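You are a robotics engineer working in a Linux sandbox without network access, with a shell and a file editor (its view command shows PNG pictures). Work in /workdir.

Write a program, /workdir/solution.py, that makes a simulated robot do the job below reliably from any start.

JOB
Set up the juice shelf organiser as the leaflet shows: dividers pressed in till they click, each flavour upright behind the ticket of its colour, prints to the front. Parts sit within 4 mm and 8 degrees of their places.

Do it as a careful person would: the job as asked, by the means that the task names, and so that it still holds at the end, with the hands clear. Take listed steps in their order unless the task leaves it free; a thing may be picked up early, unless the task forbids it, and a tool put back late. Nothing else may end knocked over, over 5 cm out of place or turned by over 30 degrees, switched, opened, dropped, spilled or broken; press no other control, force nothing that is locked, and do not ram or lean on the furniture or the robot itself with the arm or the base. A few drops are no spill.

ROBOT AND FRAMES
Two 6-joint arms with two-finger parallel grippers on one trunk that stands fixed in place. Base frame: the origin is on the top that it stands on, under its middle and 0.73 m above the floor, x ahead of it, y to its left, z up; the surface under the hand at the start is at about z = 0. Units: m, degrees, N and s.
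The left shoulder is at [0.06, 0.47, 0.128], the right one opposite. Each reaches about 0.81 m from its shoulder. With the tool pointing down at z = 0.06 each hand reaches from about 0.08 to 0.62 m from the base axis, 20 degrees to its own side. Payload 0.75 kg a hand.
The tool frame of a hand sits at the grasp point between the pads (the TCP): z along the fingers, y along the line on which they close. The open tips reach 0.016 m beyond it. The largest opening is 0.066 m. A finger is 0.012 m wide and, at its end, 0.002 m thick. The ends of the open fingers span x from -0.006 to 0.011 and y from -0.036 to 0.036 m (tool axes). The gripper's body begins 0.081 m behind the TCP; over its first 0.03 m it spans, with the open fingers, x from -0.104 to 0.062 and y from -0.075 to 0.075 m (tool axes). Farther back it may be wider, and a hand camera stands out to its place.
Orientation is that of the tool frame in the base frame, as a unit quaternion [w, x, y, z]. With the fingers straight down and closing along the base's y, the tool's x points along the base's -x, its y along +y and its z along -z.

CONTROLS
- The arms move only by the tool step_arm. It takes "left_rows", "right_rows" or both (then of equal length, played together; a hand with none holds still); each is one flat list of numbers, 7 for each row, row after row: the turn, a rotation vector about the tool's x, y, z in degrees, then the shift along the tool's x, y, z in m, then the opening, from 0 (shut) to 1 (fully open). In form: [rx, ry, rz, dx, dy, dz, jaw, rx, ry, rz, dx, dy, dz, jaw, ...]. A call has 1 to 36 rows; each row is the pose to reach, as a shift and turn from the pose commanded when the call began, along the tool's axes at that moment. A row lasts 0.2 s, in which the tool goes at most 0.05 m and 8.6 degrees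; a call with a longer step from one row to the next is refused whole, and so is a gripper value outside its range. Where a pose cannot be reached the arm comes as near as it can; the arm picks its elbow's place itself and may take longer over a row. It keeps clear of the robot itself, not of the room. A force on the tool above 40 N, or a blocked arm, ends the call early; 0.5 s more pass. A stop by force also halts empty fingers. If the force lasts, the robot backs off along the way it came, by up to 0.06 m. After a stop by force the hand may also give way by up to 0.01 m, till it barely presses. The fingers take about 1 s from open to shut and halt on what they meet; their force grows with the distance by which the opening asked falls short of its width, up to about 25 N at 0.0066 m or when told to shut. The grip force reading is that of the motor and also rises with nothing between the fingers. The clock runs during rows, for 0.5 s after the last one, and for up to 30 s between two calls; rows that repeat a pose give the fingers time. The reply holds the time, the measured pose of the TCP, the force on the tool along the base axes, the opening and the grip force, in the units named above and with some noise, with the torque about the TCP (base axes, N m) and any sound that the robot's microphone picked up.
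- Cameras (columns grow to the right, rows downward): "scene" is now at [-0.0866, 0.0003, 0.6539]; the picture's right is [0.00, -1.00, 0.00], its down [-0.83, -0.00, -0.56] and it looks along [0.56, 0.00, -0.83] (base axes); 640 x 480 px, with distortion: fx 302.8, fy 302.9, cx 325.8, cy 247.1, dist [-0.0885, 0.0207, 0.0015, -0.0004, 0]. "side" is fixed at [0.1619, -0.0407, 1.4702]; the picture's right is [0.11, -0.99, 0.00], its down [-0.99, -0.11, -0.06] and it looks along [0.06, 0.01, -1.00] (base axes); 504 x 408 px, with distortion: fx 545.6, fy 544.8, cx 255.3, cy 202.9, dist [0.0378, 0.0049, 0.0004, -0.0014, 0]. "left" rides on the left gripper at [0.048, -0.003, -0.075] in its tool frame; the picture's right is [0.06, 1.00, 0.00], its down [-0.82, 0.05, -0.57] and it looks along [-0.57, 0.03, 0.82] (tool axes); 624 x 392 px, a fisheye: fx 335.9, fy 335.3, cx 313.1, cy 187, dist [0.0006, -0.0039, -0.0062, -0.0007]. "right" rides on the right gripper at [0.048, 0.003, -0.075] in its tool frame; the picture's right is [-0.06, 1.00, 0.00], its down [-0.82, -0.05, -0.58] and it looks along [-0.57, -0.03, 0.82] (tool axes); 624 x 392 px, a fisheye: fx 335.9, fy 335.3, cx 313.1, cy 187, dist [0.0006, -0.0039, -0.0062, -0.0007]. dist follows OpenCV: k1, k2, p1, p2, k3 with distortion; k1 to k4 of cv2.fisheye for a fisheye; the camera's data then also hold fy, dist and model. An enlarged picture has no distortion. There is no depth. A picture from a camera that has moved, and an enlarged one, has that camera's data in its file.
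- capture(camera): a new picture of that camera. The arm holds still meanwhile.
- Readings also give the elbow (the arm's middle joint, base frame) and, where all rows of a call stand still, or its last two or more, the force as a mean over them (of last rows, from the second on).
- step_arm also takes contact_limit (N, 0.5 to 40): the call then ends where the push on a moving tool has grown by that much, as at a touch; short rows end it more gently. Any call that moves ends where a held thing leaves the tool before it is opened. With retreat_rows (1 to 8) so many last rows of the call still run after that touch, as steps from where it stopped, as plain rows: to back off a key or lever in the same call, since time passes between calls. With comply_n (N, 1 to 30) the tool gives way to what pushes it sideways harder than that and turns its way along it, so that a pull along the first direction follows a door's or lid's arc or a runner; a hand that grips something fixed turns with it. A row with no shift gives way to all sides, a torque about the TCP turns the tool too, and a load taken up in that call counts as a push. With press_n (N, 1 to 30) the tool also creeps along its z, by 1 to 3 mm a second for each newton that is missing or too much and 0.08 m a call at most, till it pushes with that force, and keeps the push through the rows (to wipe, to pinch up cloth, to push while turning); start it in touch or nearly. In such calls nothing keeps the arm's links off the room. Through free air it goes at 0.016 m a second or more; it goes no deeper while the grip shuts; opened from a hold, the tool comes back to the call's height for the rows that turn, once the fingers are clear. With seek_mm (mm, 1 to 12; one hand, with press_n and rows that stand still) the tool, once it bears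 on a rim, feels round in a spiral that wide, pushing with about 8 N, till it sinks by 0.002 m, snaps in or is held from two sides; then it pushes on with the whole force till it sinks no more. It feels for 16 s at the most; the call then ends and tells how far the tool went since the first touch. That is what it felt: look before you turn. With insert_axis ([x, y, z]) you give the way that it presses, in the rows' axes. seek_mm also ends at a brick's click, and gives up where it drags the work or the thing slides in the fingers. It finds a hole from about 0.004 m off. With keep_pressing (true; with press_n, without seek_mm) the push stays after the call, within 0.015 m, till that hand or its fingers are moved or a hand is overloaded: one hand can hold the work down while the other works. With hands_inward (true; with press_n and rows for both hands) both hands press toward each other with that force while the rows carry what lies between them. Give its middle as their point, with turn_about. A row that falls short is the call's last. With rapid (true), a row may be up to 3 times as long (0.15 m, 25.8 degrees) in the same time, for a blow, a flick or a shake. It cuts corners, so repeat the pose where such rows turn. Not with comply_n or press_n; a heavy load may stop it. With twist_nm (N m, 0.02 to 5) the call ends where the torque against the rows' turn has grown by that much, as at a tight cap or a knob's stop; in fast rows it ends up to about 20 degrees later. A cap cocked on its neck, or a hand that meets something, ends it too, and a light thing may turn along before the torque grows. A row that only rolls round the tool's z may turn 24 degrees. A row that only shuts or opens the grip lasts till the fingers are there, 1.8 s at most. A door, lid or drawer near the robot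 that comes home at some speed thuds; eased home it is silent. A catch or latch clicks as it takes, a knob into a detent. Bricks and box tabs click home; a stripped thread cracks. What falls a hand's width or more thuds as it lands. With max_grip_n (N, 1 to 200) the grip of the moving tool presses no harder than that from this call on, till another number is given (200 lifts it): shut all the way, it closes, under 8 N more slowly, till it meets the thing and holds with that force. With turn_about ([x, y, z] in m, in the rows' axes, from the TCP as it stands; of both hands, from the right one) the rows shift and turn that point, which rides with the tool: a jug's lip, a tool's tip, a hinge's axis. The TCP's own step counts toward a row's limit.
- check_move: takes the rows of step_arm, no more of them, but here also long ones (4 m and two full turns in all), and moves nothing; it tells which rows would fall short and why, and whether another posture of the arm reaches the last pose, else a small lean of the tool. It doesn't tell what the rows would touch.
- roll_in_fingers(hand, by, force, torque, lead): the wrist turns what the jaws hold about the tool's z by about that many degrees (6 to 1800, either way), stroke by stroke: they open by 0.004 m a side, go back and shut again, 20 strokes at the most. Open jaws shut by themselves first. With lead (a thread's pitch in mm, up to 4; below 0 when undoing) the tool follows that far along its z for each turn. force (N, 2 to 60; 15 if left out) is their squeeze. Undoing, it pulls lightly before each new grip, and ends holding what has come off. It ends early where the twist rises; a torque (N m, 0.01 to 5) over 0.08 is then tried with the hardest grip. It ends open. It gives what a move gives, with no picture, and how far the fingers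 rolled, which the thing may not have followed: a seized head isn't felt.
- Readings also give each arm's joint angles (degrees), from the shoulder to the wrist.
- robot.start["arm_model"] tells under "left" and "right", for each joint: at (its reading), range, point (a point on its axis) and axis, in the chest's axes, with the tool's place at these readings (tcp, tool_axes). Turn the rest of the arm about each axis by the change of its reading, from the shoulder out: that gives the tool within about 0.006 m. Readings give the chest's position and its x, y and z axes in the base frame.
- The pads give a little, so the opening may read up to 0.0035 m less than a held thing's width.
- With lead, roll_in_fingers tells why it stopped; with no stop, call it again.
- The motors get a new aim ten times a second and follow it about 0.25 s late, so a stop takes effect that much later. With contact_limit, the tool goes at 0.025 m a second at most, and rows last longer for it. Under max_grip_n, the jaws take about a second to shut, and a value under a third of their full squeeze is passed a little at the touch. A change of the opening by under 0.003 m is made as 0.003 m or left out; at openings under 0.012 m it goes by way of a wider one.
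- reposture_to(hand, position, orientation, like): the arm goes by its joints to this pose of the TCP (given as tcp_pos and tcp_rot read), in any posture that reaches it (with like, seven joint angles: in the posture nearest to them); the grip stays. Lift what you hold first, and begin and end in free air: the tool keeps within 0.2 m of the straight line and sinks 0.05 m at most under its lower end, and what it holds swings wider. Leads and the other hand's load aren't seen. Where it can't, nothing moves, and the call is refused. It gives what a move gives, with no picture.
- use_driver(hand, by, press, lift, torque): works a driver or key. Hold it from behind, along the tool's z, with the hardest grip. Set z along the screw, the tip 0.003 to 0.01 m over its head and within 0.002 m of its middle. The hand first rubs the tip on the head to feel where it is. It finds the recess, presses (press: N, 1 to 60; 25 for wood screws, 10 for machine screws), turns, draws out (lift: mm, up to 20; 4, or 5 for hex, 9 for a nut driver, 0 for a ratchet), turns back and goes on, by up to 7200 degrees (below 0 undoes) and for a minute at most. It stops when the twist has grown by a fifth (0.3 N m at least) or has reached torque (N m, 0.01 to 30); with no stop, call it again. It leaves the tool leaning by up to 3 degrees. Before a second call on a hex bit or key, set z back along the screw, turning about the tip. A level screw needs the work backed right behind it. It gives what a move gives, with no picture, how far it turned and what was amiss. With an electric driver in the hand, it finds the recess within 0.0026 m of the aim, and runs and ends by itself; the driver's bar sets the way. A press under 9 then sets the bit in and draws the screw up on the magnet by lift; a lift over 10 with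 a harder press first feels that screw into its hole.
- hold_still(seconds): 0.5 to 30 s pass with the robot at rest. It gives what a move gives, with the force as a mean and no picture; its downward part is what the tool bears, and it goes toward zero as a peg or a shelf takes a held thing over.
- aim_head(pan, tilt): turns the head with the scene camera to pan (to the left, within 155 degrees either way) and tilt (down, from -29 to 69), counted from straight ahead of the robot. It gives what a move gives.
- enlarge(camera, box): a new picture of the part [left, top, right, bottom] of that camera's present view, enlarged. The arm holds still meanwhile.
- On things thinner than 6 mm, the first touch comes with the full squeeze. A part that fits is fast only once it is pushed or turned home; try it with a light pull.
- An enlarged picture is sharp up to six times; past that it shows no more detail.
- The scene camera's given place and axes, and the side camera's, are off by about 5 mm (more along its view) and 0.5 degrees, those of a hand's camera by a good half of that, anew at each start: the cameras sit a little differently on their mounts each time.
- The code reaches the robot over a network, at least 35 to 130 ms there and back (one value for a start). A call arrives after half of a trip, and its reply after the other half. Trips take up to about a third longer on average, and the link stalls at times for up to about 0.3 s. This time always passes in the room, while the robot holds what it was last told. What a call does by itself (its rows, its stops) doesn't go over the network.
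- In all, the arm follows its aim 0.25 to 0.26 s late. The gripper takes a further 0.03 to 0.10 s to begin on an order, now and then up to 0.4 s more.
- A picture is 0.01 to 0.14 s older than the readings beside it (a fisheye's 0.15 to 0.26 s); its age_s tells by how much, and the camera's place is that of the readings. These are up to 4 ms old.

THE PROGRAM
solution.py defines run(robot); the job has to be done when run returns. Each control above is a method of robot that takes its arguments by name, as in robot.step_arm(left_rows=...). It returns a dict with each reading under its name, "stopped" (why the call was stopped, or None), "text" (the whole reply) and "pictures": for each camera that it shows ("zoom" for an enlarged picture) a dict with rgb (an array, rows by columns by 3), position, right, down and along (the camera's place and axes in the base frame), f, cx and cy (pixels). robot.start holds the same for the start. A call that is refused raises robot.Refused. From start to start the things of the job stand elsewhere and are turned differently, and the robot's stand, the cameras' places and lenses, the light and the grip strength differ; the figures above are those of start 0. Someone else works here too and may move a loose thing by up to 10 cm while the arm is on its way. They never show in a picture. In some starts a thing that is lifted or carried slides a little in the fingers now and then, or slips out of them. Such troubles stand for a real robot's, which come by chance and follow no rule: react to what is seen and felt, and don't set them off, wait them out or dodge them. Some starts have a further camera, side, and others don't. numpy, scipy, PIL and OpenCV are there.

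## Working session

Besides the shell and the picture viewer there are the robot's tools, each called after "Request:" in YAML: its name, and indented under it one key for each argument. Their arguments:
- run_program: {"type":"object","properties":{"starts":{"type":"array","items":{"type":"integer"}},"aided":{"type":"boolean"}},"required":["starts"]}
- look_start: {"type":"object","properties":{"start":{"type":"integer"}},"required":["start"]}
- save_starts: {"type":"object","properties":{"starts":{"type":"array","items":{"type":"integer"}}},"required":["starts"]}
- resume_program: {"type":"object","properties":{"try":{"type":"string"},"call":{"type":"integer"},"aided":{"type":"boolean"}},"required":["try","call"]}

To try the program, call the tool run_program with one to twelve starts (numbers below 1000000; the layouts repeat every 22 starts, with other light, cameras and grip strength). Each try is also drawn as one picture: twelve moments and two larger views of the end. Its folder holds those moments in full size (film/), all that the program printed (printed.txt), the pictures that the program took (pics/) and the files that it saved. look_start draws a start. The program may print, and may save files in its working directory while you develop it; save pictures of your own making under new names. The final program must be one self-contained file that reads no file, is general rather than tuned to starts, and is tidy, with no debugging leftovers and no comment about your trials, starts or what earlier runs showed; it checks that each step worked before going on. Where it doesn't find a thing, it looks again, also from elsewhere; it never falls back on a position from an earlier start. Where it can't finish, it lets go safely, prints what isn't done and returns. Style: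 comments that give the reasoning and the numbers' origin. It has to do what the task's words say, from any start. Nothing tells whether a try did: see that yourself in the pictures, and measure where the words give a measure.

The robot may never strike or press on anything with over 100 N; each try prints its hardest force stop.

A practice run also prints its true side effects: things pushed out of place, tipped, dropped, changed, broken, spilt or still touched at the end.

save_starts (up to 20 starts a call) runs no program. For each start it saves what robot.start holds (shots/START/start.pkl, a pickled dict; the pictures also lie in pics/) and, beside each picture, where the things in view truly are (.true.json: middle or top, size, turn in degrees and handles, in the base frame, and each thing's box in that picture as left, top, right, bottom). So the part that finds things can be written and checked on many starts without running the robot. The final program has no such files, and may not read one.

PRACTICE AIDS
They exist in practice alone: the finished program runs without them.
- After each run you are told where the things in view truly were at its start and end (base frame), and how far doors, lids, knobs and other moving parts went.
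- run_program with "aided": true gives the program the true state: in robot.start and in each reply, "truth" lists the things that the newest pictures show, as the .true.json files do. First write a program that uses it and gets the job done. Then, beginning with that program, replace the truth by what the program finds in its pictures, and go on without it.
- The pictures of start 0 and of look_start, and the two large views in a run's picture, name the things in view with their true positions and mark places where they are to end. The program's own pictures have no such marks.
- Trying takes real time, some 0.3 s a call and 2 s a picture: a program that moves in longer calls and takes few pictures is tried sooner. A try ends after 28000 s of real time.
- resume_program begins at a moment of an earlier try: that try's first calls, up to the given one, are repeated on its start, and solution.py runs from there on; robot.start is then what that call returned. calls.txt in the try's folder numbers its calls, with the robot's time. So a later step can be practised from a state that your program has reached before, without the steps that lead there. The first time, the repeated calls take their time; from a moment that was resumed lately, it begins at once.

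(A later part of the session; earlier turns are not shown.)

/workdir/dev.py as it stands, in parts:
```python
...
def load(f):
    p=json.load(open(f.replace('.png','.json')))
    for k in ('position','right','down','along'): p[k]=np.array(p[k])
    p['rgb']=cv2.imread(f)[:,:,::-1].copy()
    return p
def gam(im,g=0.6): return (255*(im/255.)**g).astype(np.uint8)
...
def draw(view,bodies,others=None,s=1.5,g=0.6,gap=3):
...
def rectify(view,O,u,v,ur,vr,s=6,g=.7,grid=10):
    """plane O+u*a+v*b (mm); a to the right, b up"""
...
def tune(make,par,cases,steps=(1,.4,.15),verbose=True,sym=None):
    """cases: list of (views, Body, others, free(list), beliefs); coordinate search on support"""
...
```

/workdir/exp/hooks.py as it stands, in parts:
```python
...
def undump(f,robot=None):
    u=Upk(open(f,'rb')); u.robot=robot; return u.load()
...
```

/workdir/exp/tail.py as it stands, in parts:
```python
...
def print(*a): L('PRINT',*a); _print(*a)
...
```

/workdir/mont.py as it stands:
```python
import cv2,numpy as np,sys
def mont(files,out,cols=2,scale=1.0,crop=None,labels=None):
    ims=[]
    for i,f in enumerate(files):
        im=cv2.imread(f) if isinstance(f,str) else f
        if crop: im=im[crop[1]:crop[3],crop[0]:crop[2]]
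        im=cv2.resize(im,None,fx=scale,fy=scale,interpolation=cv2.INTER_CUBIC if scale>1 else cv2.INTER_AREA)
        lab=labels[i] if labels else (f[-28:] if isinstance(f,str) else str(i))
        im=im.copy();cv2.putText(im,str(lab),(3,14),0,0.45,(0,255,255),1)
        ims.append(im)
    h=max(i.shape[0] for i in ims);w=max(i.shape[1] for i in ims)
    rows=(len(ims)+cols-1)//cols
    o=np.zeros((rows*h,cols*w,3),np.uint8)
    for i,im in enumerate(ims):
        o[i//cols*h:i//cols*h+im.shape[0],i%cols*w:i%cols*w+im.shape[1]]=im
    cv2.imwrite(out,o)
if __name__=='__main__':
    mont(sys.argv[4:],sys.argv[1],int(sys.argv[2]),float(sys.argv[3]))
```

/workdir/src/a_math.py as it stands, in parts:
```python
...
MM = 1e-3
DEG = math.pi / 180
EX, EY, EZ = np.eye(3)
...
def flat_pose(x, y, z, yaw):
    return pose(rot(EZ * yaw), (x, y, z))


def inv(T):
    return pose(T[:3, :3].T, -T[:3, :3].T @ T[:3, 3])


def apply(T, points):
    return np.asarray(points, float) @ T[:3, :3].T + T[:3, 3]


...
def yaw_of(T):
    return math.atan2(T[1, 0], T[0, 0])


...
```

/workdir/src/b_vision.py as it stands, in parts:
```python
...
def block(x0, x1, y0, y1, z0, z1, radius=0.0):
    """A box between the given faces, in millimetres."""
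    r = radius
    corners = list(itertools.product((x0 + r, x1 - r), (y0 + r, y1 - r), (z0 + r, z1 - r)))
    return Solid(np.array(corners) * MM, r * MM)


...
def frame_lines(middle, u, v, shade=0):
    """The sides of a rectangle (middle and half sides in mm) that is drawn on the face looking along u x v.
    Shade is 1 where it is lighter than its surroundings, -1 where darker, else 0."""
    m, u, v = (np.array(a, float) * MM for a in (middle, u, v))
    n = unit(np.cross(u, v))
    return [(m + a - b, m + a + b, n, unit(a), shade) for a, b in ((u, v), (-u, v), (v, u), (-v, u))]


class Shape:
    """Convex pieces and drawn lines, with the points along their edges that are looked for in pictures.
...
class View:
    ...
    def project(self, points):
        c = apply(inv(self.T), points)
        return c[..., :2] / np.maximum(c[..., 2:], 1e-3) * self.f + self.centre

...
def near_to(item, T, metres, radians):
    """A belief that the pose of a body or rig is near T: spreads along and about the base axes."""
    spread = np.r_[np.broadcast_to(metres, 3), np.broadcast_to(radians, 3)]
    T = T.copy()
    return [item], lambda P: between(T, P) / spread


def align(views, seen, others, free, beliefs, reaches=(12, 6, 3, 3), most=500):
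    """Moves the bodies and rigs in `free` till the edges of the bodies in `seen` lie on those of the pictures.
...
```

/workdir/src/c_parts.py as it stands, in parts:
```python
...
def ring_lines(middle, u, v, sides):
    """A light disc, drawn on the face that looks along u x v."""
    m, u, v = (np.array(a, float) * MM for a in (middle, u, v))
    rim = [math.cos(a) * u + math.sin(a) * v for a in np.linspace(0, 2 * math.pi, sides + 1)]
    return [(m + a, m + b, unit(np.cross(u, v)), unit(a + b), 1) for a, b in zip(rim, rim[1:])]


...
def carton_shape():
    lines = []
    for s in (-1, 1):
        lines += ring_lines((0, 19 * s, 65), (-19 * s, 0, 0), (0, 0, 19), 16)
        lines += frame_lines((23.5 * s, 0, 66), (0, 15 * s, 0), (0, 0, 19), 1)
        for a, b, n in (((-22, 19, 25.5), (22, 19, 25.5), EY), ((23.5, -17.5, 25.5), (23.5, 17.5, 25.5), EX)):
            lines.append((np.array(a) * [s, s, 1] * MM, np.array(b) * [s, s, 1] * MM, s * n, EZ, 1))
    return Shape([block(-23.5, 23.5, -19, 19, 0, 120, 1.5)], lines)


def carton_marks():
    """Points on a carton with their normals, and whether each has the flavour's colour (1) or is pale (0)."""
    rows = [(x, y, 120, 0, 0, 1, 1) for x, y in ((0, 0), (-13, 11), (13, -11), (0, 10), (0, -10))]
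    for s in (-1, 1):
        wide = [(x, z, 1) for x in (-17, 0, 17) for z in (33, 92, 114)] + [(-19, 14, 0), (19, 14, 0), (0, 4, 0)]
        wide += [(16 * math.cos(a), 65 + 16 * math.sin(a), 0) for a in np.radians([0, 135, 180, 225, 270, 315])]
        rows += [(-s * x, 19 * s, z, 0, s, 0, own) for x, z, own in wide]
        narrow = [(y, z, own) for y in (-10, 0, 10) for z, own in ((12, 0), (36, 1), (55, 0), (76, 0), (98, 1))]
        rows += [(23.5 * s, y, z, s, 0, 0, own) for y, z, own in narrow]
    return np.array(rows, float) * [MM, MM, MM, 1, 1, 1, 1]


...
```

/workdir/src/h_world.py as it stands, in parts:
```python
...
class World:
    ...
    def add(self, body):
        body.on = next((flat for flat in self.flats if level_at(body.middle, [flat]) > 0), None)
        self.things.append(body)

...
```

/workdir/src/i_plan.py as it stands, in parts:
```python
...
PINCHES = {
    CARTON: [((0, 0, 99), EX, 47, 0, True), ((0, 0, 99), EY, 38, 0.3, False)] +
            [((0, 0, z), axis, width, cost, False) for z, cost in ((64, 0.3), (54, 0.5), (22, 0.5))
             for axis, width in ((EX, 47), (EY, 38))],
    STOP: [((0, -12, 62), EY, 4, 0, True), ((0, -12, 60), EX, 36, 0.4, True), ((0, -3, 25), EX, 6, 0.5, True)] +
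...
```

```bash
cd /workdir && cat src/b_vision.py
```

```text
# ------------------------------------------------------------------ shapes


class Solid:
    """A convex piece: the hull of some points, grown by the radius of its rounded edges."""

    def __init__(self, points, radius=0.0):
        self.core, self.radius = np.asarray(points, float), radius
        hull = ConvexHull(self.core)
        eq = hull.equations
        first = np.sort(np.unique(np.round(eq, 5) + 0.0, axis=0, return_index=True)[1])
        self.planes = eq[first] - [0, 0, 0, radius]
        self.triangles = [(self.core[s], e[:3]) for s, e in zip(hull.simplices, eq)]
        self.edges = []
        for i, others in enumerate(hull.neighbors):
            for k, j in enumerate(others):
                if i < j and eq[i, :3] @ eq[j, :3] < 0.9995:
                    a, b = self.core[np.delete(hull.simplices[i], k)]
                    self.edges.append((a, b, eq[i, :3], eq[j, :3]))
        self.middle = (self.core.min(0) + self.core.max(0)) / 2
        self.size = np.linalg.norm(self.core - self.middle, axis=1).max() + radius


def block(x0, x1, y0, y1, z0, z1, radius=0.0):
    """A box between the given faces, in millimetres."""
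    r = radius
    corners = list(itertools.product((x0 + r, x1 - r), (y0 + r, y1 - r), (z0 + r, z1 - r)))
    return Solid(np.array(corners) * MM, r * MM)


def prism(half_width, outline, radius=0.0):
    """A plate across x whose (y, z) outline is given in millimetres."""
    return Solid(np.array([(s * (half_width - radius), y, z) for y, z in outline for s in (-1, 1)]) * MM,
                 radius * MM)


def frame_lines(middle, u, v, shade=0):
    """The sides of a rectangle (middle and half sides in mm) that is drawn on the face looking along u x v.
    Shade is 1 where it is lighter than its surroundings, -1 where darker, else 0."""
    m, u, v = (np.array(a, float) * MM for a in (middle, u, v))
    n = unit(np.cross(u, v))
    return [(m + a - b, m + a + b, n, unit(a), shade) for a, b in ((u, v), (-u, v), (v, u), (-v, u))]


class Shape:
    """Convex pieces and drawn lines, with the points along their edges that are looked for in pictures.
    Shade is as for lines, but of the outline.  A crisp shape shows its creases as plainly as its outline."""
    PITCH = 1.5 * MM

    def __init__(self, solids, lines=(), shade=0, crisp=False):
        self.solids, self.crisp = solids, crisp
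        self.corners = np.vstack([s.core + s.radius * np.sign(s.core - s.middle) for s in solids])
        self.middle = (self.corners.min(0) + self.corners.max(0)) / 2
        self.size = np.linalg.norm(self.corners - self.middle, axis=1).max()
        rows = []
        edges = [(a, b, n1, n2, unit(n1 + n2), s.radius, k, shade)
                 for k, s in enumerate(solids) for a, b, n1, n2 in s.edges]
        for a, b, n1, n2, out, radius, k, sign in edges + [(a, b, n, n, o, 0, -1, s) for a, b, n, o, s in lines]:
            count = max(1, round(np.linalg.norm(b - a) / self.PITCH))
            for t in (np.arange(count) + 0.5) / count:
                rows.append(np.r_[a + t * (b - a), unit(b - a), n1, n2, out, radius, k, sign])
        self.samples = np.array(rows)
        rims = self.samples[self.samples[:, 16] >= 0][::3]
        self.rim = np.vstack([rims[:, :3] + rims[:, 15:16] * rims[:, 12:15]] + [s.core for s in solids])
        self._skin = None

    @property
    def skin(self):
        """Points about 4 mm apart on the surface, and their normals."""
        if self._skin is None:
            rows = []
            for s in self.solids:
                for plane in s.planes:
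                    n = plane[:3]
                    u = unit(np.cross(n, EX if abs(n[0]) < 0.9 else EY))
                    v = np.cross(n, u)
                    a, b = (np.linspace(w.min(), w.max(), 2 + int(np.ptp(w) / (4 * MM)))
                            for w in (s.core @ u, s.core @ v))
                    p = (a[:, None, None] * u + b[None, :, None] * v - plane[3] * n).reshape(-1, 3)
                    p = p[depth_in(s.planes, p) < 0.2 * MM]
                    rows.append(np.c_[p, np.tile(n, (len(p), 1))])
            rims = self.samples[self.samples[:, 16] >= 0][::2]
            rows.append(np.c_[rims[:, :3] + rims[:, 15:16] * rims[:, 12:15], rims[:, 12:15]])
            self._skin = np.vstack(rows)
        return self._skin


def depth_in(planes, points):
    """Below zero inside a convex piece; outside, a lower bound of the distance to it."""
    return (planes[:, :3] @ points.T + planes[:, 3:]).max(0)


class Body:
    """A shape at a pose.  Moves keep `margin` further from it.  It rides `on` a flat thing, or on none."""

    def __init__(self, shape, T, name="", tint=None, margin=0.0, on=None):
        self.shape, self.T, self.name, self.tint, self.margin, self.on = shape, T, name, tint, margin, on

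    def at(self, T):
        return Body(self.shape, T, self.name, self.tint, self.margin)

    @property
    def middle(self):
        return apply(self.T, self.shape.middle)

    @property
    def corners(self):
        return apply(self.T, self.shape.corners)


def hidden(points, eye, bodies, owner=None, pieces=None):
    """Which points lie behind a body, seen from the eye.  A point's own convex piece doesn't count;
    lines are drawn on the first piece."""
    out = np.zeros(len(points), bool)
    rays = unit(points - eye)
    for body in bodies:
        to = body.middle - eye
        near = np.flatnonzero(~out & (to @ to - np.maximum(rays @ to, 0) ** 2 < body.shape.size ** 2))
        if not len(near):
            continue
        back = inv(body.T)
        p, e = apply(back, points[near]), apply(back, eye)
        for k, solid in enumerate(body.shape.solids):
            # Pieces are shrunk a little, so that an edge lying on one isn't hidden by it.
            at_p = solid.planes[:, :3] @ p.T + solid.planes[:, 3:] + 0.35 * MM
            rate = (solid.planes[:, :3] @ e + solid.planes[:, 3] + 0.35 * MM)[:, None] - at_p
            t = -at_p / np.where(np.abs(rate) < 1e-12, 1e-12, rate)
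            enter = np.where(rate < -1e-12, t, 0).max(0).clip(0)
            hit = enter < np.where(rate >= -1e-12, t, 1).min(0).clip(None, 1)
            if body is owner:
                hit &= np.maximum(pieces[near], 0) != k
            out[near[hit]] = True
    return out


# ------------------------------------------------------------------ pictures


def camera_pose(picture):
    axes = np.array([picture["right"], picture["down"], picture["along"]], float).T
    u, _, vt = np.linalg.svd(axes)
    return pose(u @ vt, picture["position"])


class View:
    """A picture without distortion.  Its camera sits at `mount` on `rig`, which has a pose T.
    `blockers` are the parts of the robot that may stand in the way."""

    def __init__(self, rgb, f, centre, rig, mount=None, blockers=()):
        self.rgb, self.f, self.centre = rgb, f, np.array(centre, float)
        self.rig, self.mount, self.blockers = rig, np.eye(4) if mount is None else mount, list(blockers)
        self.size = np.array(rgb.shape[1::-1])
        self.made = {}

    @property
    def T(self):
        return self.rig.T @ self.mount

    def on(self, rig):
        """The same picture, with its camera on another rig."""
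        twin = copy.copy(self)
        twin.rig = rig
        return twin

    def level(self, blur):
        """Square roots of the colours, which even out dim and bright starts, smoothed by `blur` pixels."""
        if blur not in self.made:
            roots = np.sqrt(self.rgb.astype(np.float32) + 2)
            roots /= max(4.0, float(np.percentile(roots[::4, ::4], 80)))
            self.made[blur] = cv2.GaussianBlur(roots, (0, 0), blur)
        return self.made[blur]

    def project(self, points):
        c = apply(inv(self.T), points)
        return c[..., :2] / np.maximum(c[..., 2:], 1e-3) * self.f + self.centre

    def rays(self, uv):
        uv = np.asarray(uv, float)
        return np.concatenate([(uv - self.centre) / self.f, np.ones(uv.shape[:-1] + (1,))], -1) @ self.T[:3, :3].T

    def on_level(self, uv, z):
        """Where the rays of pixels meet the height z."""
        rays, eye = self.rays(uv), self.T[:3, 3]
        return eye + rays * ((z - eye[2]) / rays[..., 2])[..., None]

    def shows(self, uv, border=3):
        return ((uv > border) & (uv < self.size - 1 - border)).all(-1)


def lookup(image, uv):
    """The image at sub-pixel places; uv has the shape (rows, columns, 2)."""
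    uv = uv.astype(np.float32)
    return cv2.remap(image, uv[..., 0], uv[..., 1], cv2.INTER_LINEAR, borderMode=cv2.BORDER_REPLICATE)


# ------------------------------------------------------------------ fitting shapes to pictures


class Outline:
    """The edge points of one body that one view should show, about `gap` pixels apart."""

    def __init__(self, view, body, others, gap=5.0, most=500):
        self.view, self.body = view, body
        T, eye = body.T, view.T[:3, 3]
        scale = view.f / np.linalg.norm(body.middle - eye)
        stride = max(1, round(gap / (Shape.PITCH * scale)))
        s = body.shape.samples[::stride]
        sight = unit(apply(inv(T), eye) - s[:, :3])
        front1, front2 = (s[:, 6:9] * sight).sum(1), (s[:, 9:12] * sight).sum(1)
        keep = (np.maximum(front1, front2) > 0.03) & (np.abs((s[:, 3:6] * sight).sum(1)) < 0.99)
        keep &= (s[:, 16] >= 0) | (front1 > 0.15)
        keep &= view.shows(view.project(apply(T, s[:, :3])), 4)
        s, sight, rim = s[keep], sight[keep], (np.minimum(front1, front2) <= 0.03)[keep]
        # A rounded edge is seen where the line of sight grazes it if it is a rim, else at its middle.
        across = unit(np.cross(s[:, 3:6], sight))
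        across *= np.where((across * s[:, 12:15]).sum(1) < 0, -1, 1)[:, None]
        points = apply(T, s[:, :3] + s[:, 15:16] * np.where(rim[:, None], across, s[:, 12:15]))
        across = across @ T[:3, :3].T
        blockers = [b for b in others if b is not body] + view.blockers + [body]
        keep = np.flatnonzero(~hidden(points, eye, blockers, body, s[:, 16]) & (points[:, 2] > -3 * MM))
        spacing = Shape.PITCH * stride * max(1.0, len(keep) / most)
        keep = keep[np.linspace(0, len(keep) - 1, min(most, len(keep))).astype(int)]
        self.points, s, across = points[keep], s[keep], across[keep]
        self.tangent, self.across = s[:, 3:6] @ T[:3, :3].T, across
        self.length = spacing * np.sqrt(1 - (s[:, 3:6] * sight[keep]).sum(1) ** 2)  # as seen, for each point
        self.drawn = s[:, 16] < 0
        beyond = self.points + 1.2 * MM * across + 0.2 * unit(self.points - eye)
        self.outer = rim[keep] & ~self.drawn & ~hidden(beyond, eye, [body])
        self.shade = np.where(self.drawn | self.outer, s[:, 17], 0)
        self.plain = self.drawn | self.outer | body.shape.crisp
        self.uv = view.project(self.points)
        along = unit(view.project(self.points + 0.2 * MM * self.tangent) - self.uv)
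        self.normal = along[:, ::-1] * [1, -1]
        outward = view.project(self.points + 0.2 * MM * across) - self.uv
        self.normal *= np.where((self.normal * outward).sum(1) < 0, -1, 1)[:, None]

    def __len__(self):
        return len(self.points)

    def search(self, reach):
        """The three strongest edges within `reach` pixels across each point: offsets and strengths (0 to 1)."""
        step = 1.0 if reach <= 12 else 2.0
        offsets = np.arange(-math.ceil(reach / step) - 2, math.ceil(reach / step) + 3) * step
        line = self.uv[:, None] + offsets[None, :, None] * self.normal[:, None]
        side = 2.0 * self.normal[:, None, ::-1] * [1, -1]
        image = self.view.level(0.8 * step)
        profile = sum(lookup(image, line + k * side) for k in (-1, 0, 1)) / 3
        slope = (profile[:, 2:] - profile[:, :-2]) / 2
        size = np.linalg.norm(slope, axis=2)
        size[slope.sum(2) * self.shade[:, None] > 0] *= 0.15  # the wrong side is the lighter one
        a, b, c = size[:, :-2], size[:, 1:-1], size[:, 2:]
        peaks = np.where((b >= a) & (b > c), b, 0)
        place = offsets[2:-2] + step * 0.5 * (a - c) / np.minimum(a - 2 * b + c, -1e-9) * (peaks > 0)
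        best = np.argsort(-peaks / (1 + 0.5 * (offsets[2:-2] / reach) ** 2), axis=1)[:, :3]
        # Grain makes slopes of up to 0.008 a pixel; 0.04 is a plain edge.
        strength = np.clip((np.take_along_axis(peaks, best, 1) - 0.008) / 0.032, 0, 1)
        self.offsets, self.strength = np.take_along_axis(place, best, 1), np.sqrt(strength)

    def slopes(self, origin):
        """Pixels across the edge for each unit of a nudge of the points about `origin`."""
        T = self.view.T
        c = apply(inv(T), self.points)
        g = np.c_[self.normal, -(self.normal * c[:, :2]).sum(1) / c[:, 2]] * self.view.f / c[:, 2:]
        g = g @ T[:3, :3].T
        return np.c_[g, np.cross(self.points - origin, g)]

    def met(self, within=1.3):
        """For each point, how well the picture has an edge there (0 to 1)."""
        self.search(3)
        return (self.strength * np.exp(-0.5 * (self.offsets / within) ** 2)).max(1)


def near_to(item, T, metres, radians):
    """A belief that the pose of a body or rig is near T: spreads along and about the base axes."""
    spread = np.r_[np.broadcast_to(metres, 3), np.broadcast_to(radians, 3)]
    T = T.copy()
    return [item], lambda P: between(T, P) / spread


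def align(views, seen, others, free, beliefs, reaches=(12, 6, 3, 3), most=500):
    """Moves the bodies and rigs in `free` till the edges of the bodies in `seen` lie on those of the pictures.
    A belief is a list of free items and a function of their poses that gives errors in units of their spread.
    Returns the covariance of the nudges."""
    index = {id(item): slice(6 * k, 6 * k + 6) for k, item in enumerate(free)}
    count = 6 * len(free)
    H = np.eye(count)
    for reach in reaches:
        H0, g0 = np.eye(count), np.zeros(count)
        for items, errors in beliefs:
            poses = [item.T for item in items]
            e = errors(*poses)
            J = np.zeros((len(e), count))
            for k, item in enumerate(items):
                if id(item) in index:
                    J[:, index[id(item)]] = np.array(
                        [errors(*poses[:k], nudge(item.T, d), *poses[k + 1:]) - e for d in 1e-4 * np.eye(6)]).T / 1e-4
            H0, g0 = H0 + J.T @ J, g0 - J.T @ e
        rows, offsets, strength = [np.zeros((0, count))], [np.zeros((0, 3))], [np.zeros((0, 3))]
        for view, body in itertools.product(views, seen):
            if id(view.rig) not in index and id(body) not in index:
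                continue
            line = Outline(view, body, others, most=most)
            if len(line) < 4:
                continue
            line.search(reach)
            J = np.zeros((len(line), count))
            if id(body) in index:
                J[:, index[id(body)]] += line.slopes(body.T[:3, 3])
            if id(view.rig) in index:
                J[:, index[id(view.rig)]] -= line.slopes(view.rig.T[:3, 3])
            rows.append(J)
            offsets.append(line.offsets)
            # Creases inside a body are fainter than rims and drawn lines, and mislead a search from afar.
            strength.append(line.strength * np.where(line.plain, 1.0, 0.4 * (reach < 6))[:, None])
        J, offsets, strength = np.vstack(rows), np.vstack(offsets), np.vstack(strength)
        d = np.zeros(count)
        for width in np.geomspace(0.6 * reach, max(0.7, 0.2 * reach), 6):
            miss = offsets - (J @ d)[:, None]
            weight = strength / (1 + (miss / width) ** 2) ** 2
            pick = weight.argmax(1)[:, None]
            w = np.take_along_axis(weight, pick, 1)[:, 0] / max(1.5, width) ** 2
            H = H0 + (J * w[:, None]).T @ J
            d = np.linalg.solve(H, g0 + J.T @ (w * np.take_along_axis(offsets, pick, 1)[:, 0]))
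        for item in free:
            item.T = nudge(item.T, d[index[id(item)]])
    return np.linalg.inv(H)


def support(views, body, others, within=1.3):
    """The share of a body's rims and drawn lines that the pictures bear out, and how many points tell so."""
    met = []
    for view in views:
        line = Outline(view, body, others)
        if len(line):
            met.append(line.met(within)[line.plain])
    met = np.concatenate(met + [np.zeros(0)])
    return (float(met.mean()) if len(met) else 0.0), len(met)


def edge_maps(image, plain):
    """How well each pixel is an edge across each of 12 directions: of any kind, and growing lighter that way.
    A slope of `plain` counts in full."""
    gx, gy = (cv2.Sobel(image, cv2.CV_32F, i, 1 - i, scale=1 / 8) for i in (1, 0))
    total = np.sqrt((gx * gx + gy * gy).sum(2)) + 1e-6
    maps = np.zeros((12, 2) + total.shape, np.float32)
    for k in range(6):
        g = gx * math.cos(k * math.pi / 6) + gy * math.sin(k * math.pi / 6)
        size = np.sqrt((g * g).sum(2))
        size, rising = np.minimum(size / plain, 1) * (size / total) ** 3, g.sum(2) > 0
        maps[k], maps[k + 6] = (size, size * rising), (size, size * ~rising)
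    return maps


def edge_bins(outward, shade):
    n = outward * np.where(shade > 0, -1, 1)[:, None]
    return np.round(np.arctan2(n[:, 1], n[:, 0]) / (math.pi / 6)).astype(int) % 12


def slide(view, seen, others, reach, rolls=(0.0,), scales=(1.0,), count=1):
    """Coarse search: the best shifts, rolls and scalings of the bodies' outlines in the picture, within `reach`
    pixels.  Each comes as the pose that the camera would have, were it the camera that is off."""
    lines = [Outline(view, body, others, gap=8, most=250) for body in seen]
    lines = [line for line in lines if len(line)]
    if not lines:
        return []
    clear = np.concatenate([line.plain for line in lines])
    uv, normal, points, shade = (np.concatenate([getattr(line, key) for line in lines])[clear]
                                 for key in ("uv", "normal", "points", "shade"))
    if len(uv) < 8:
        return []
    k = 3  # the search runs on a picture this many times smaller
    small = cv2.resize(view.level(1.6), None, fx=1 / k, fy=1 / k, interpolation=cv2.INTER_AREA)
    r = math.ceil(reach / k)
    maps = np.pad(edge_maps(small, 0.05), ((0, 0), (0, 0), (2 * r + 40,) * 2, (2 * r + 40,) * 2), constant_values=0.15)
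    middle, found = uv.mean(0), []
    for roll, scale in itertools.product(rolls, scales):
        R = rot(EZ * roll)[:2, :2]
        moved = middle + scale * (uv - middle) @ R.T
        bins = edge_bins(normal @ R.T, shade)
        cells = np.clip(np.round((moved + 0.5) / k - 0.5).astype(int), -30, view.size // k + 30) + r + 40
        score = sum(maps[b, int(s != 0), y:y + 2 * r + 1, x:x + 2 * r + 1] for b, s, (x, y) in zip(bins, shade, cells))
        tops = np.argwhere(score == cv2.dilate(score, np.ones((5, 5))))
        for y, x in tops[np.argsort(-score[tuple(tops.T)])[:count]]:
            found.append((score[y, x] / len(uv), roll, scale, k * np.array([x - r, y - r])))
    out = []
    T, target = view.T, points.mean(0)
    for score, roll, scale, offset in sorted(found, key=lambda f: -f[0]):
        if all(np.linalg.norm(offset - other) > 4 * k for _, other in out) and len(out) < count:
            was, now = unit(view.rays(middle)), unit(view.rays(middle + offset))
            R = rot(np.cross(now, was)) @ rot(-roll * now)
            eye = target + (T[:3, 3] - target) / scale
            out.append((pose(R @ T[:3, :3], eye), offset))
    return [T for T, _ in out]
```

```bash
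cd /workdir && d=runs/016_start2/dbg && python3 mont.py v/a.png 4 0.6 $d/0713_hand0.jpg $d/0713_hand1.jpg $d/0861_hand0.jpg $d/0861_hand1.jpg $d/0495_hand0.jpg $d/0495_hand1.jpg $d/0437_hand0.jpg $d/0437_hand1.jpg && python3 -c "
import cv2;print(cv2.imread('/workdir/v/a.png').shape,cv2.imread('/workdir/$d/0713_hand0.jpg').shape)"
```

```text
(748, 1536, 3) (624, 624, 3)
```

View /workdir/v/a.png

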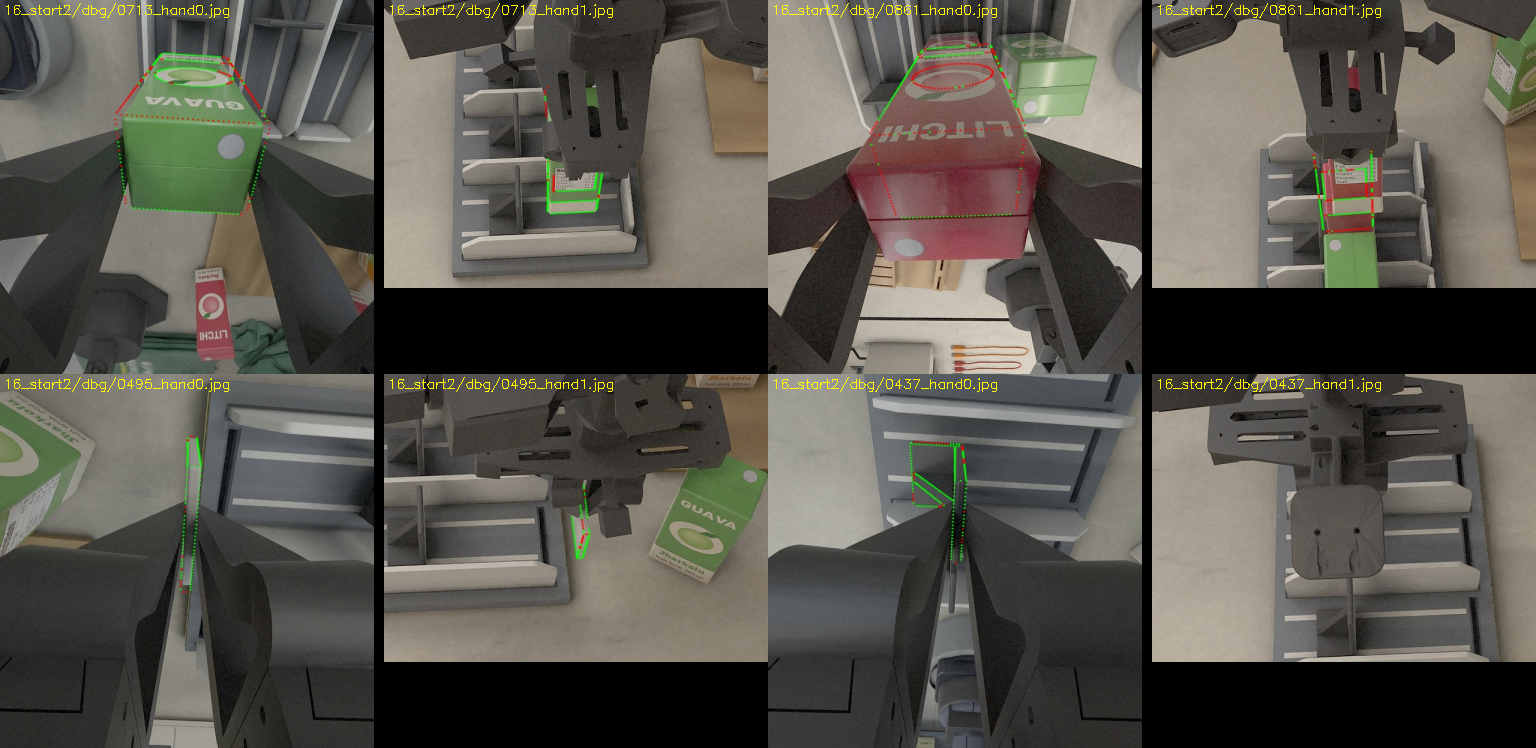

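```bash
cd /workdir && python3 - <<'E'
import json
for s in (20,2,5):
    t=json.load(open(f'/workdir/shots/{s}/pics/000_scene.true.json'))
    t=t if isinstance(t,list) else t.get('things',t)
    seen=set()
    for x in t:
        k=x['name'].split()[-1]
        if k not in seen: seen.add(k); print(s,x['name'],x.get('size'),end='; ')
    print()
E
grep -h "look_at.*carton\|grip.*carton\|gripped 4\|check.*carton\|calibrated" runs/016_start2/log.txt | cut -c1-150; ls runs/016_start2/dbg | grep "_at0" | tail -8
```

```text
20 lane deck [0.224, 0.16, 0.016]; 20 back stop [0.036, 0.028, 0.072]; 20 guava shelf ticket [0.05, 0.004, 0.046]; 20 guava drink carton [0.047, 0.038, 0.12]; 20 lane divider [0.004, 0.14, 0.052]; 
2 lane deck [0.224, 0.16, 0.016]; 2 back stop [0.036, 0.028, 0.072]; 2 guava shelf ticket [0.05, 0.004, 0.046]; 2 guava drink carton [0.047, 0.038, 0.12]; 2 lane divider [0.004, 0.14, 0.052]; 
5 lane deck [0.224, 0.16, 0.016]; 5 back stop [0.036, 0.028, 0.072]; 5 guava shelf ticket [0.05, 0.004, 0.046]; 5 guava drink carton [0.047, 0.038, 0.12]; 5 lane divider [0.004, 0.14, 0.052]; 
29 69 calibrated left 6 [0.9 0.2 0.1 -1.2 1.6 0.7] cam [1.5 -0.4 2.2 0.1 0.1 -0.2]
43 110 calibrated right 6 [-1.2 0.1 -0.1 3.4 0.3 -2.0] cam [3.1 2.4 -0.7 0.2 0.0 -0.2]
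69 164  gripped 48.8 [-0.3 -0.4 -0.0 0.1 -0.2 -0.1]
663 1335  look_at guava carton [-0.9 -3.3 -1.6 -0.9 0.5 0.5] share 0.62
663 1335 grip right guava carton [163.5 -165.6 58.0] at [0.0 0.0 99.0] w 47 lean 1 open 65
667 1346  gripped 44.1 [-0.3 0.7 0.1 -0.2 -0.1 0.0]
691 1394  check back guava carton False 2.4 mm 0.9 deg TRUE [-61.2 -3.9 76.0] yaw 1 tilt 0
706 1409  look_at guava carton [-1.5 0.3 -1.0 -0.5 0.0 -0.2] share 0.64
706 1409 grip left guava carton [168.7 1.1 74.5] at [0.0 0.0 99.0] w 47 lean 0 open 65
709 1418  gripped 43.7 [0.4 -0.5 -0.7 -0.0 -0.0 0.1]
727 1453  check back guava carton False 3.4 mm 1.9 deg TRUE [-68.1 -0.6 76.0] yaw 0 tilt 0
729 1456  look_at guava carton [0.5 -0.1 -2.5 1.0 -1.4 0.6] share 0.60
729 1456 grip left guava carton [160.6 2.7 72.8] at [0.0 0.0 99.0] w 47 lean 0 open 65
736 1474  gripped 43.7 [0.7 0.1 1.6 0.1 0.1 0.2]
755 1510  check back guava carton False 2.7 mm 1.4 deg TRUE [-68.0 0.4 76.0] yaw 0 tilt 0
757 1513  look_at guava carton [-0.2 1.1 -1.8 0.9 0.2 -0.2] share 0.69
757 1513 grip left guava carton [160.9 4.4 73.3] at [0.0 0.0 99.0] w 47 lean 1 open 65
763 1529  gripped 43.7 [0.4 -0.6 0.3 0.0 0.0 0.2]
783 1567  check back guava carton True 2.4 mm 1.4 deg TRUE [-67.0 0.3 76.0] yaw 1 tilt 0
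786 1579  look_at litchi carton [4.6 -1.5 -2.6 -0.5 -0.3 -0.1] share 0.72
786 1579 grip right litchi carton [235.4 -344.4 65.0] at [0.0 0.0 99.0] w 47 lean 0 open 65
790 1589  gripped 44.5 [-0.2 -0.4 -0.7 -0.2 0.1 0.2]
811 1635  check back litchi carton False 4.0 mm 0.9 deg TRUE [-2.0 1.1 76.0] yaw 1 tilt 0
813 1638  look_at litchi carton [-0.4 -0.1 -0.5 -0.3 0.1 0.1] share 0.60
813 1638 grip right litchi carton [229.7 9.3 72.9] at [0.0 0.0 99.0] w 47 lean 1 open 55
818 1651  gripped 44.5 [0.1 0.2 -0.7 0.0 -0.1 0.0]
838 1692  check back litchi carton False 5.1 mm 1.1 deg TRUE [-2.1 -2.9 76.0] yaw 1 tilt 0
853 1707  look_at litchi carton [-1.2 -2.6 -3.6 0.0 1.0 1.7] share 0.61
853 1707 grip right litchi carton [502.9 -381.6 64.4] at [0.0 0.0 99.0] w 47 lean 0 open 65
857 1718  gripped 44.5 [0.3 0.2 1.3 -0.1 0.2 0.0]
0635_at0.jpg
0663_at0.jpg
0706_at0.jpg
0729_at0.jpg
0757_at0.jpg
0786_at0.jpg
0813_at0.jpg
0853_at0.jpg
```

```bash
cd /workdir && d=runs/016_start2/dbg && python3 mont.py v/a.png 3 0.8 $d/0729_at0.jpg $d/0853_at0.jpg $d/0786_at0.jpg
```

```text
(no output)
```

View /workdir/v/a.png

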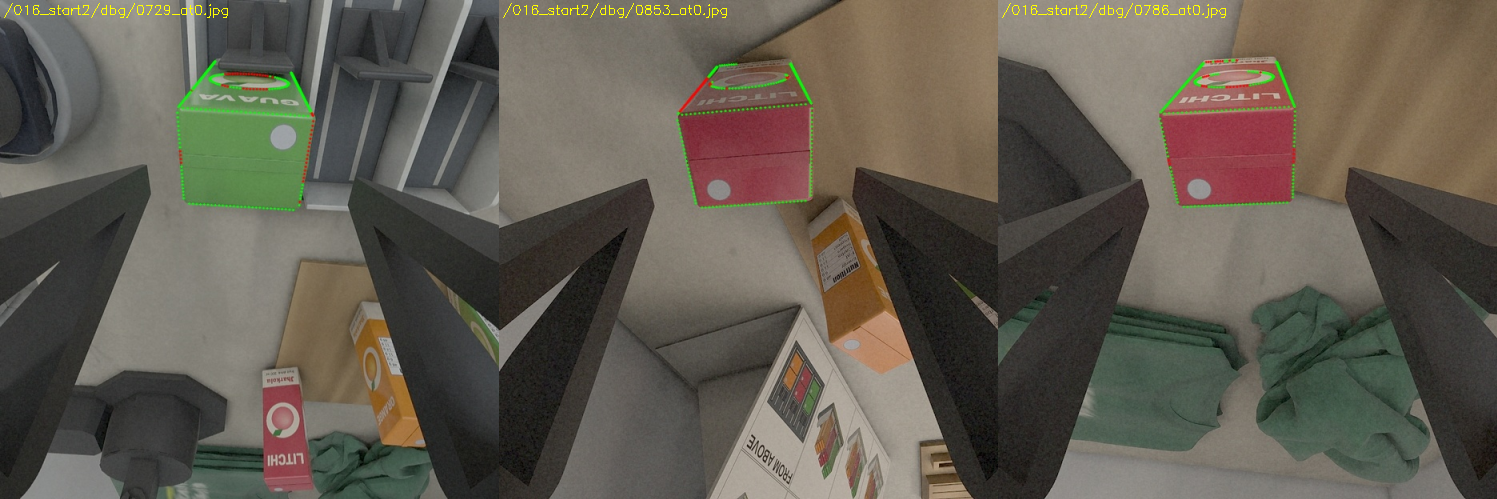

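```bash
cd /workdir && sed -n 60,80p dev.py | cut -c1-200; cat > exp/m12.py <<'E'
from dev import *
d='runs/016_start2/dbg/'
ims=[]
for n in ('0706','0729','0757','0813'):
    view,others,b,T=undump(d+n+'_at.pkl')
    z=16*MM; T0=flat_pose(*b.T[:2,3],z,yaw_of(b.T)); b.T=T0
    align([view],[b],others,[b],[near_to(b,T0,(5*MM,5*MM,.02*MM),(.02*DEG,.02*DEG,3*DEG))],(8,6,4,3))
    ims.append(rectify(view,apply(b.T,(0,0,.12)),b.T[:3,0],b.T[:3,1],(-30,30),(-25,25),s=8,grid=5))
    s=1 if (view.T[:3,3]-b.middle)@b.T[:3,1]>0 else -1
    ims.append(cv2.resize(rectify(view,apply(b.T,(0,.019*s,0)),b.T[:3,0],b.T[:3,2],(-30,30),(0,125),s=8,grid=10),(480,400)))
mont(ims,'v/a.png',4,.8)
E
./py exp/m12.py
```

```text
                for sg in (1,-1):
                    moved=False
                    while True:
                        par[k]+=sg*st
                        try: s=score()
                        except Exception: s=0
                        if s>best+1e-4: best=s; moved=True
                        else: par[k]-=sg*st; break
                    if moved: break
        best=score()
    print('%.3f'%best,{k:round(v,2) for k,v in par.items()})
def rundir(s): return f'009_start{s}' if s==8 or s>10 else f'008_start{s}'
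def mosaic(pics,f=1100.):
    x0=min(-p['cx']/p['f'] for p in pics); x1=max((639-p['cx'])/p['f'] for p in pics)
    y0=min(-p['cy']/p['f'] for p in pics); y1=max((479-p['cy'])/p['f'] for p in pics)
    W,H=int((x1-x0)*f),int((y1-y0)*f); cx,cy=-x0*f,-y0*f
    out=np.zeros((H,W,3),np.uint8)
    for p in pics:
        k=f/p['f']; A=np.array([[k,0,cx-k*p['cx']],[0,k,cy-k*p['cy']]])
        cv2.warpAffine(p['rgb'],A,(W,H),out,cv2.INTER_LINEAR,cv2.BORDER_TRANSPARENT)
    return dict(pics[0],rgb=out,f=f,cx=cx,cy=cy)
```

View /workdir/v/a.png

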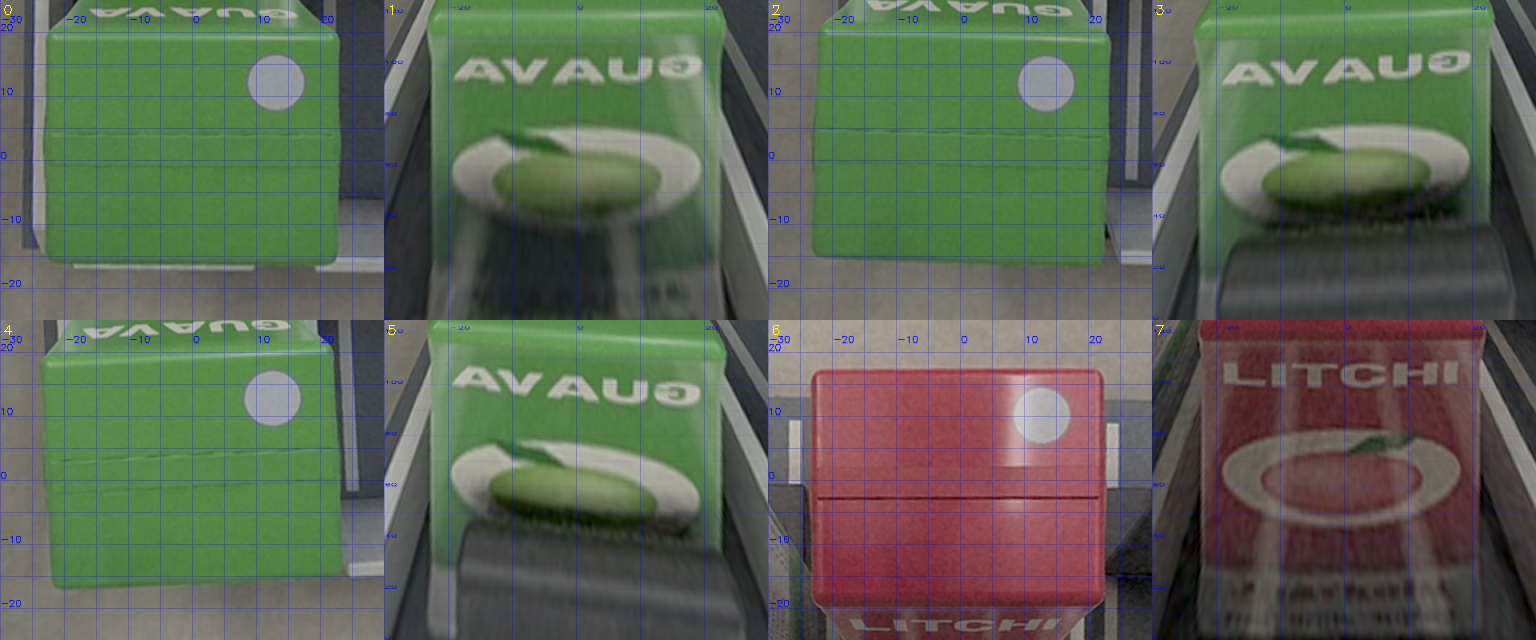

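```bash
cd /workdir && cat > exp/m12.py <<'E'
from dev import *
d='runs/016_start2/dbg/'
def make(hw,hd,h,r,rz,rr,band,bulge):
    lines=[]
    for s in (-1,1):
        lines += ring_lines((0, (hd+bulge) * s, rz), (-rr * s, 0, 0), (0, 0, rr), 16)
        lines.append((np.array((-hw+1.5,hd,band))*[s,s,1]*MM,np.array((hw-1.5,hd,band))*[s,s,1]*MM,s*EY,EZ,1))
    return Shape([block(-hw,hw,-hd,hd,0,h,r)],lines)
cases=[]
for n in ('0706','0729','0757','0813','0663','0786'):
    view,others,b,T=undump(d+n+'_at.pkl')
    z={'0663':0,'0786':8}.get(n,16)*MM; T0=flat_pose(*b.T[:2,3],z,yaw_of(b.T)); b.T=T0; b.shape=make(22.8,18.3,119.5,1.5,65,19,25.5,0)
    bel=[near_to(b,T0,(5*MM,5*MM,(.2 if z==.016 else .8)*MM),(.1*DEG,.1*DEG,3*DEG))]
    align([view],[b],others,[b],bel,(8,6,4,3)); cases.append(([view],b,others,[b],bel))
par=dict(hw=22.8,hd=18.3,h=119.5,r=1.5,rz=65,rr=19,band=25.5,bulge=0)
tune(make,par,cases,steps=(.5,.2))
print([ (c[1].T[2,3]/MM).round(1) for c in cases])
mont([draw(c[0][0],[c[1]],c[2],s=1.5)[:520,200:720] for c in cases],'v/a.png',3,.9)
E
./py exp/m12.py
```

```text
0.816 {'hw': 22.8, 'hd': 18.3, 'h': 121.4, 'r': 2.0, 'rz': 65.6, 'rr': 18.8, 'band': 25.5, 'bulge': 0.0}
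[np.float64(15.9), np.float64(15.9), np.float64(15.9), np.float64(16.0), np.float64(0.9), np.float64(8.0)]
```

View /workdir/v/a.png

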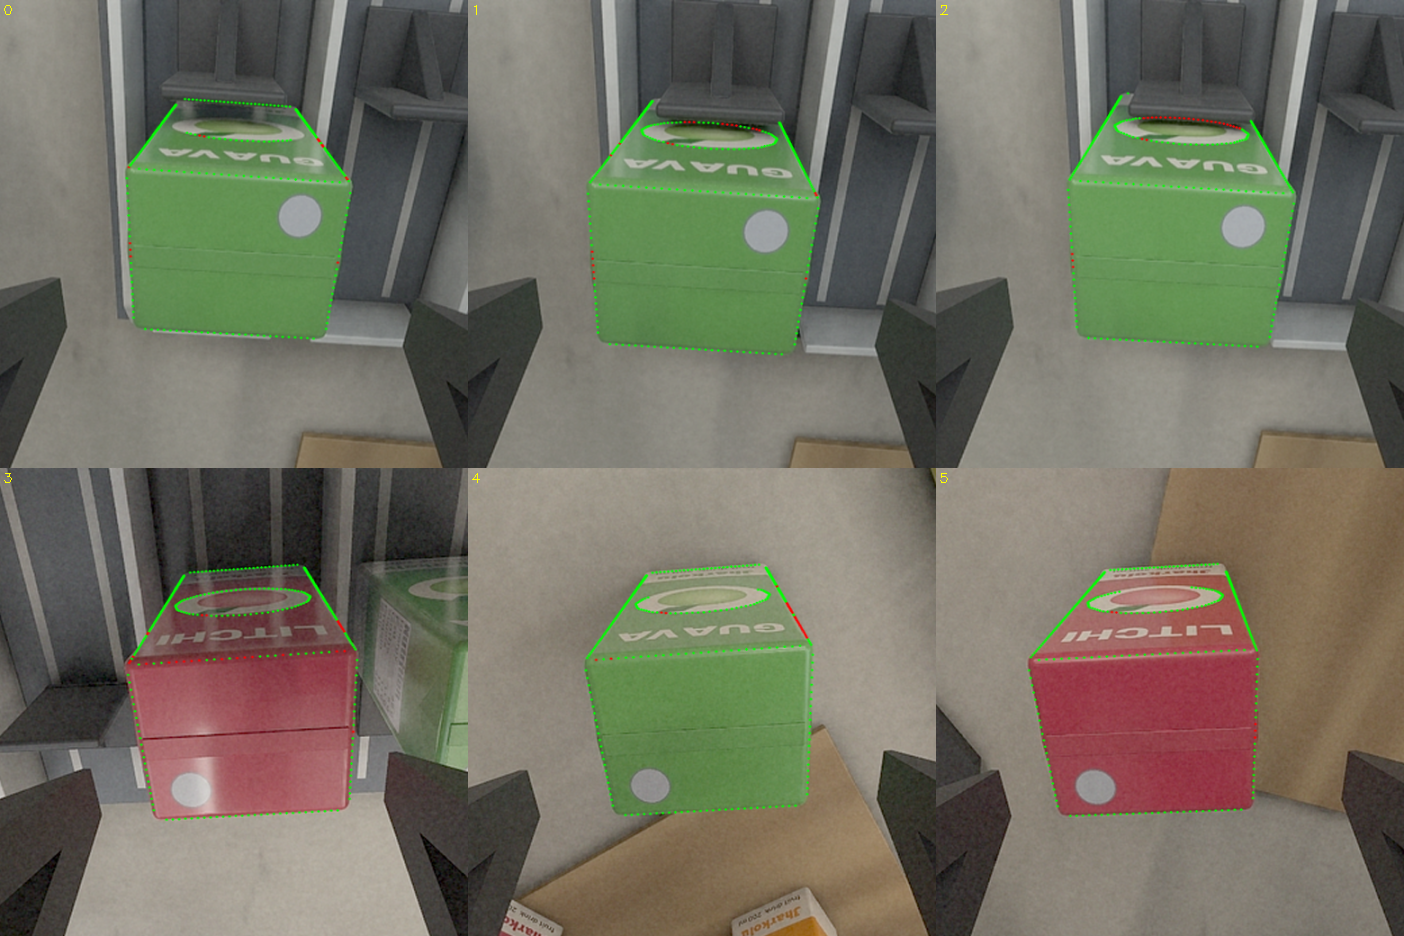

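```bash
cd /workdir && python3 - <<'E'
import re
p='src/c_parts.py'; s=open(p).read()
s=s.replace("lines += ring_lines((0, 19 * s, 65)","lines += ring_lines((0, 18.5 * s, 65)").replace("frame_lines((23.5 * s, 0, 66)","frame_lines((23 * s, 0, 66)")
s=s.replace("(((-22, 19, 25.5), (22, 19, 25.5), EY), ((23.5, -17.5, 25.5), (23.5, 17.5, 25.5), EX))","(((-21, 18.5, 25.5), (21, 18.5, 25.5), EY), ((23, -17, 25.5), (23, 17, 25.5), EX))")
s=s.replace("block(-23.5, 23.5, -19, 19, 0, 120, 1.5)","block(-23, 23, -18.5, 18.5, 0, 120, 1.8)")
s=s.replace("(-s * x, 19 * s, z, 0, s, 0, own)","(-s * x, 18.5 * s, z, 0, s, 0, own)").replace("(23.5 * s, y, z, s, 0, 0, own)","(23 * s, y, z, s, 0, 0, own)")
open(p,'w').write(s)
p='src/i_plan.py'; s=open(p).read()
s=s.replace("EX, 47, 0, True","EX, 46.5, 0, True").replace("EY, 38, 0.3","EY, 37, 0.3").replace("((EX, 47), (EY, 38))","((EX, 46), (EY, 37))")
open(p,'w').write(s)
E
cat > exp/m13.py <<'E'
from dev import *
d='runs/016_start2/dbg/'; ims=[]
for n in ('0495','0546','0646','0616'):
    views,others,b,T,g=undump(d+n+'_hand.pkl'); b.T=T@inv(g.tool)
    v=views[0]; uv=v.project(b.corners); x=int(uv[:,0].mean()); y0=int(uv[:,1].min())-25
    raw=cv2.resize(gam(v.rgb)[:,:,::-1].copy(),None,fx=3,fy=3,interpolation=cv2.INTER_CUBIC)
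    for im in (raw,draw(v,[b],others,s=3,gap=2)): ims.append(im[3*y0:3*(y0+310),3*(x-30):3*(x+30)])
cv2.imwrite('v/a.png',np.hstack(ims))
E
./py exp/m13.py
```

```text
(no output)
```

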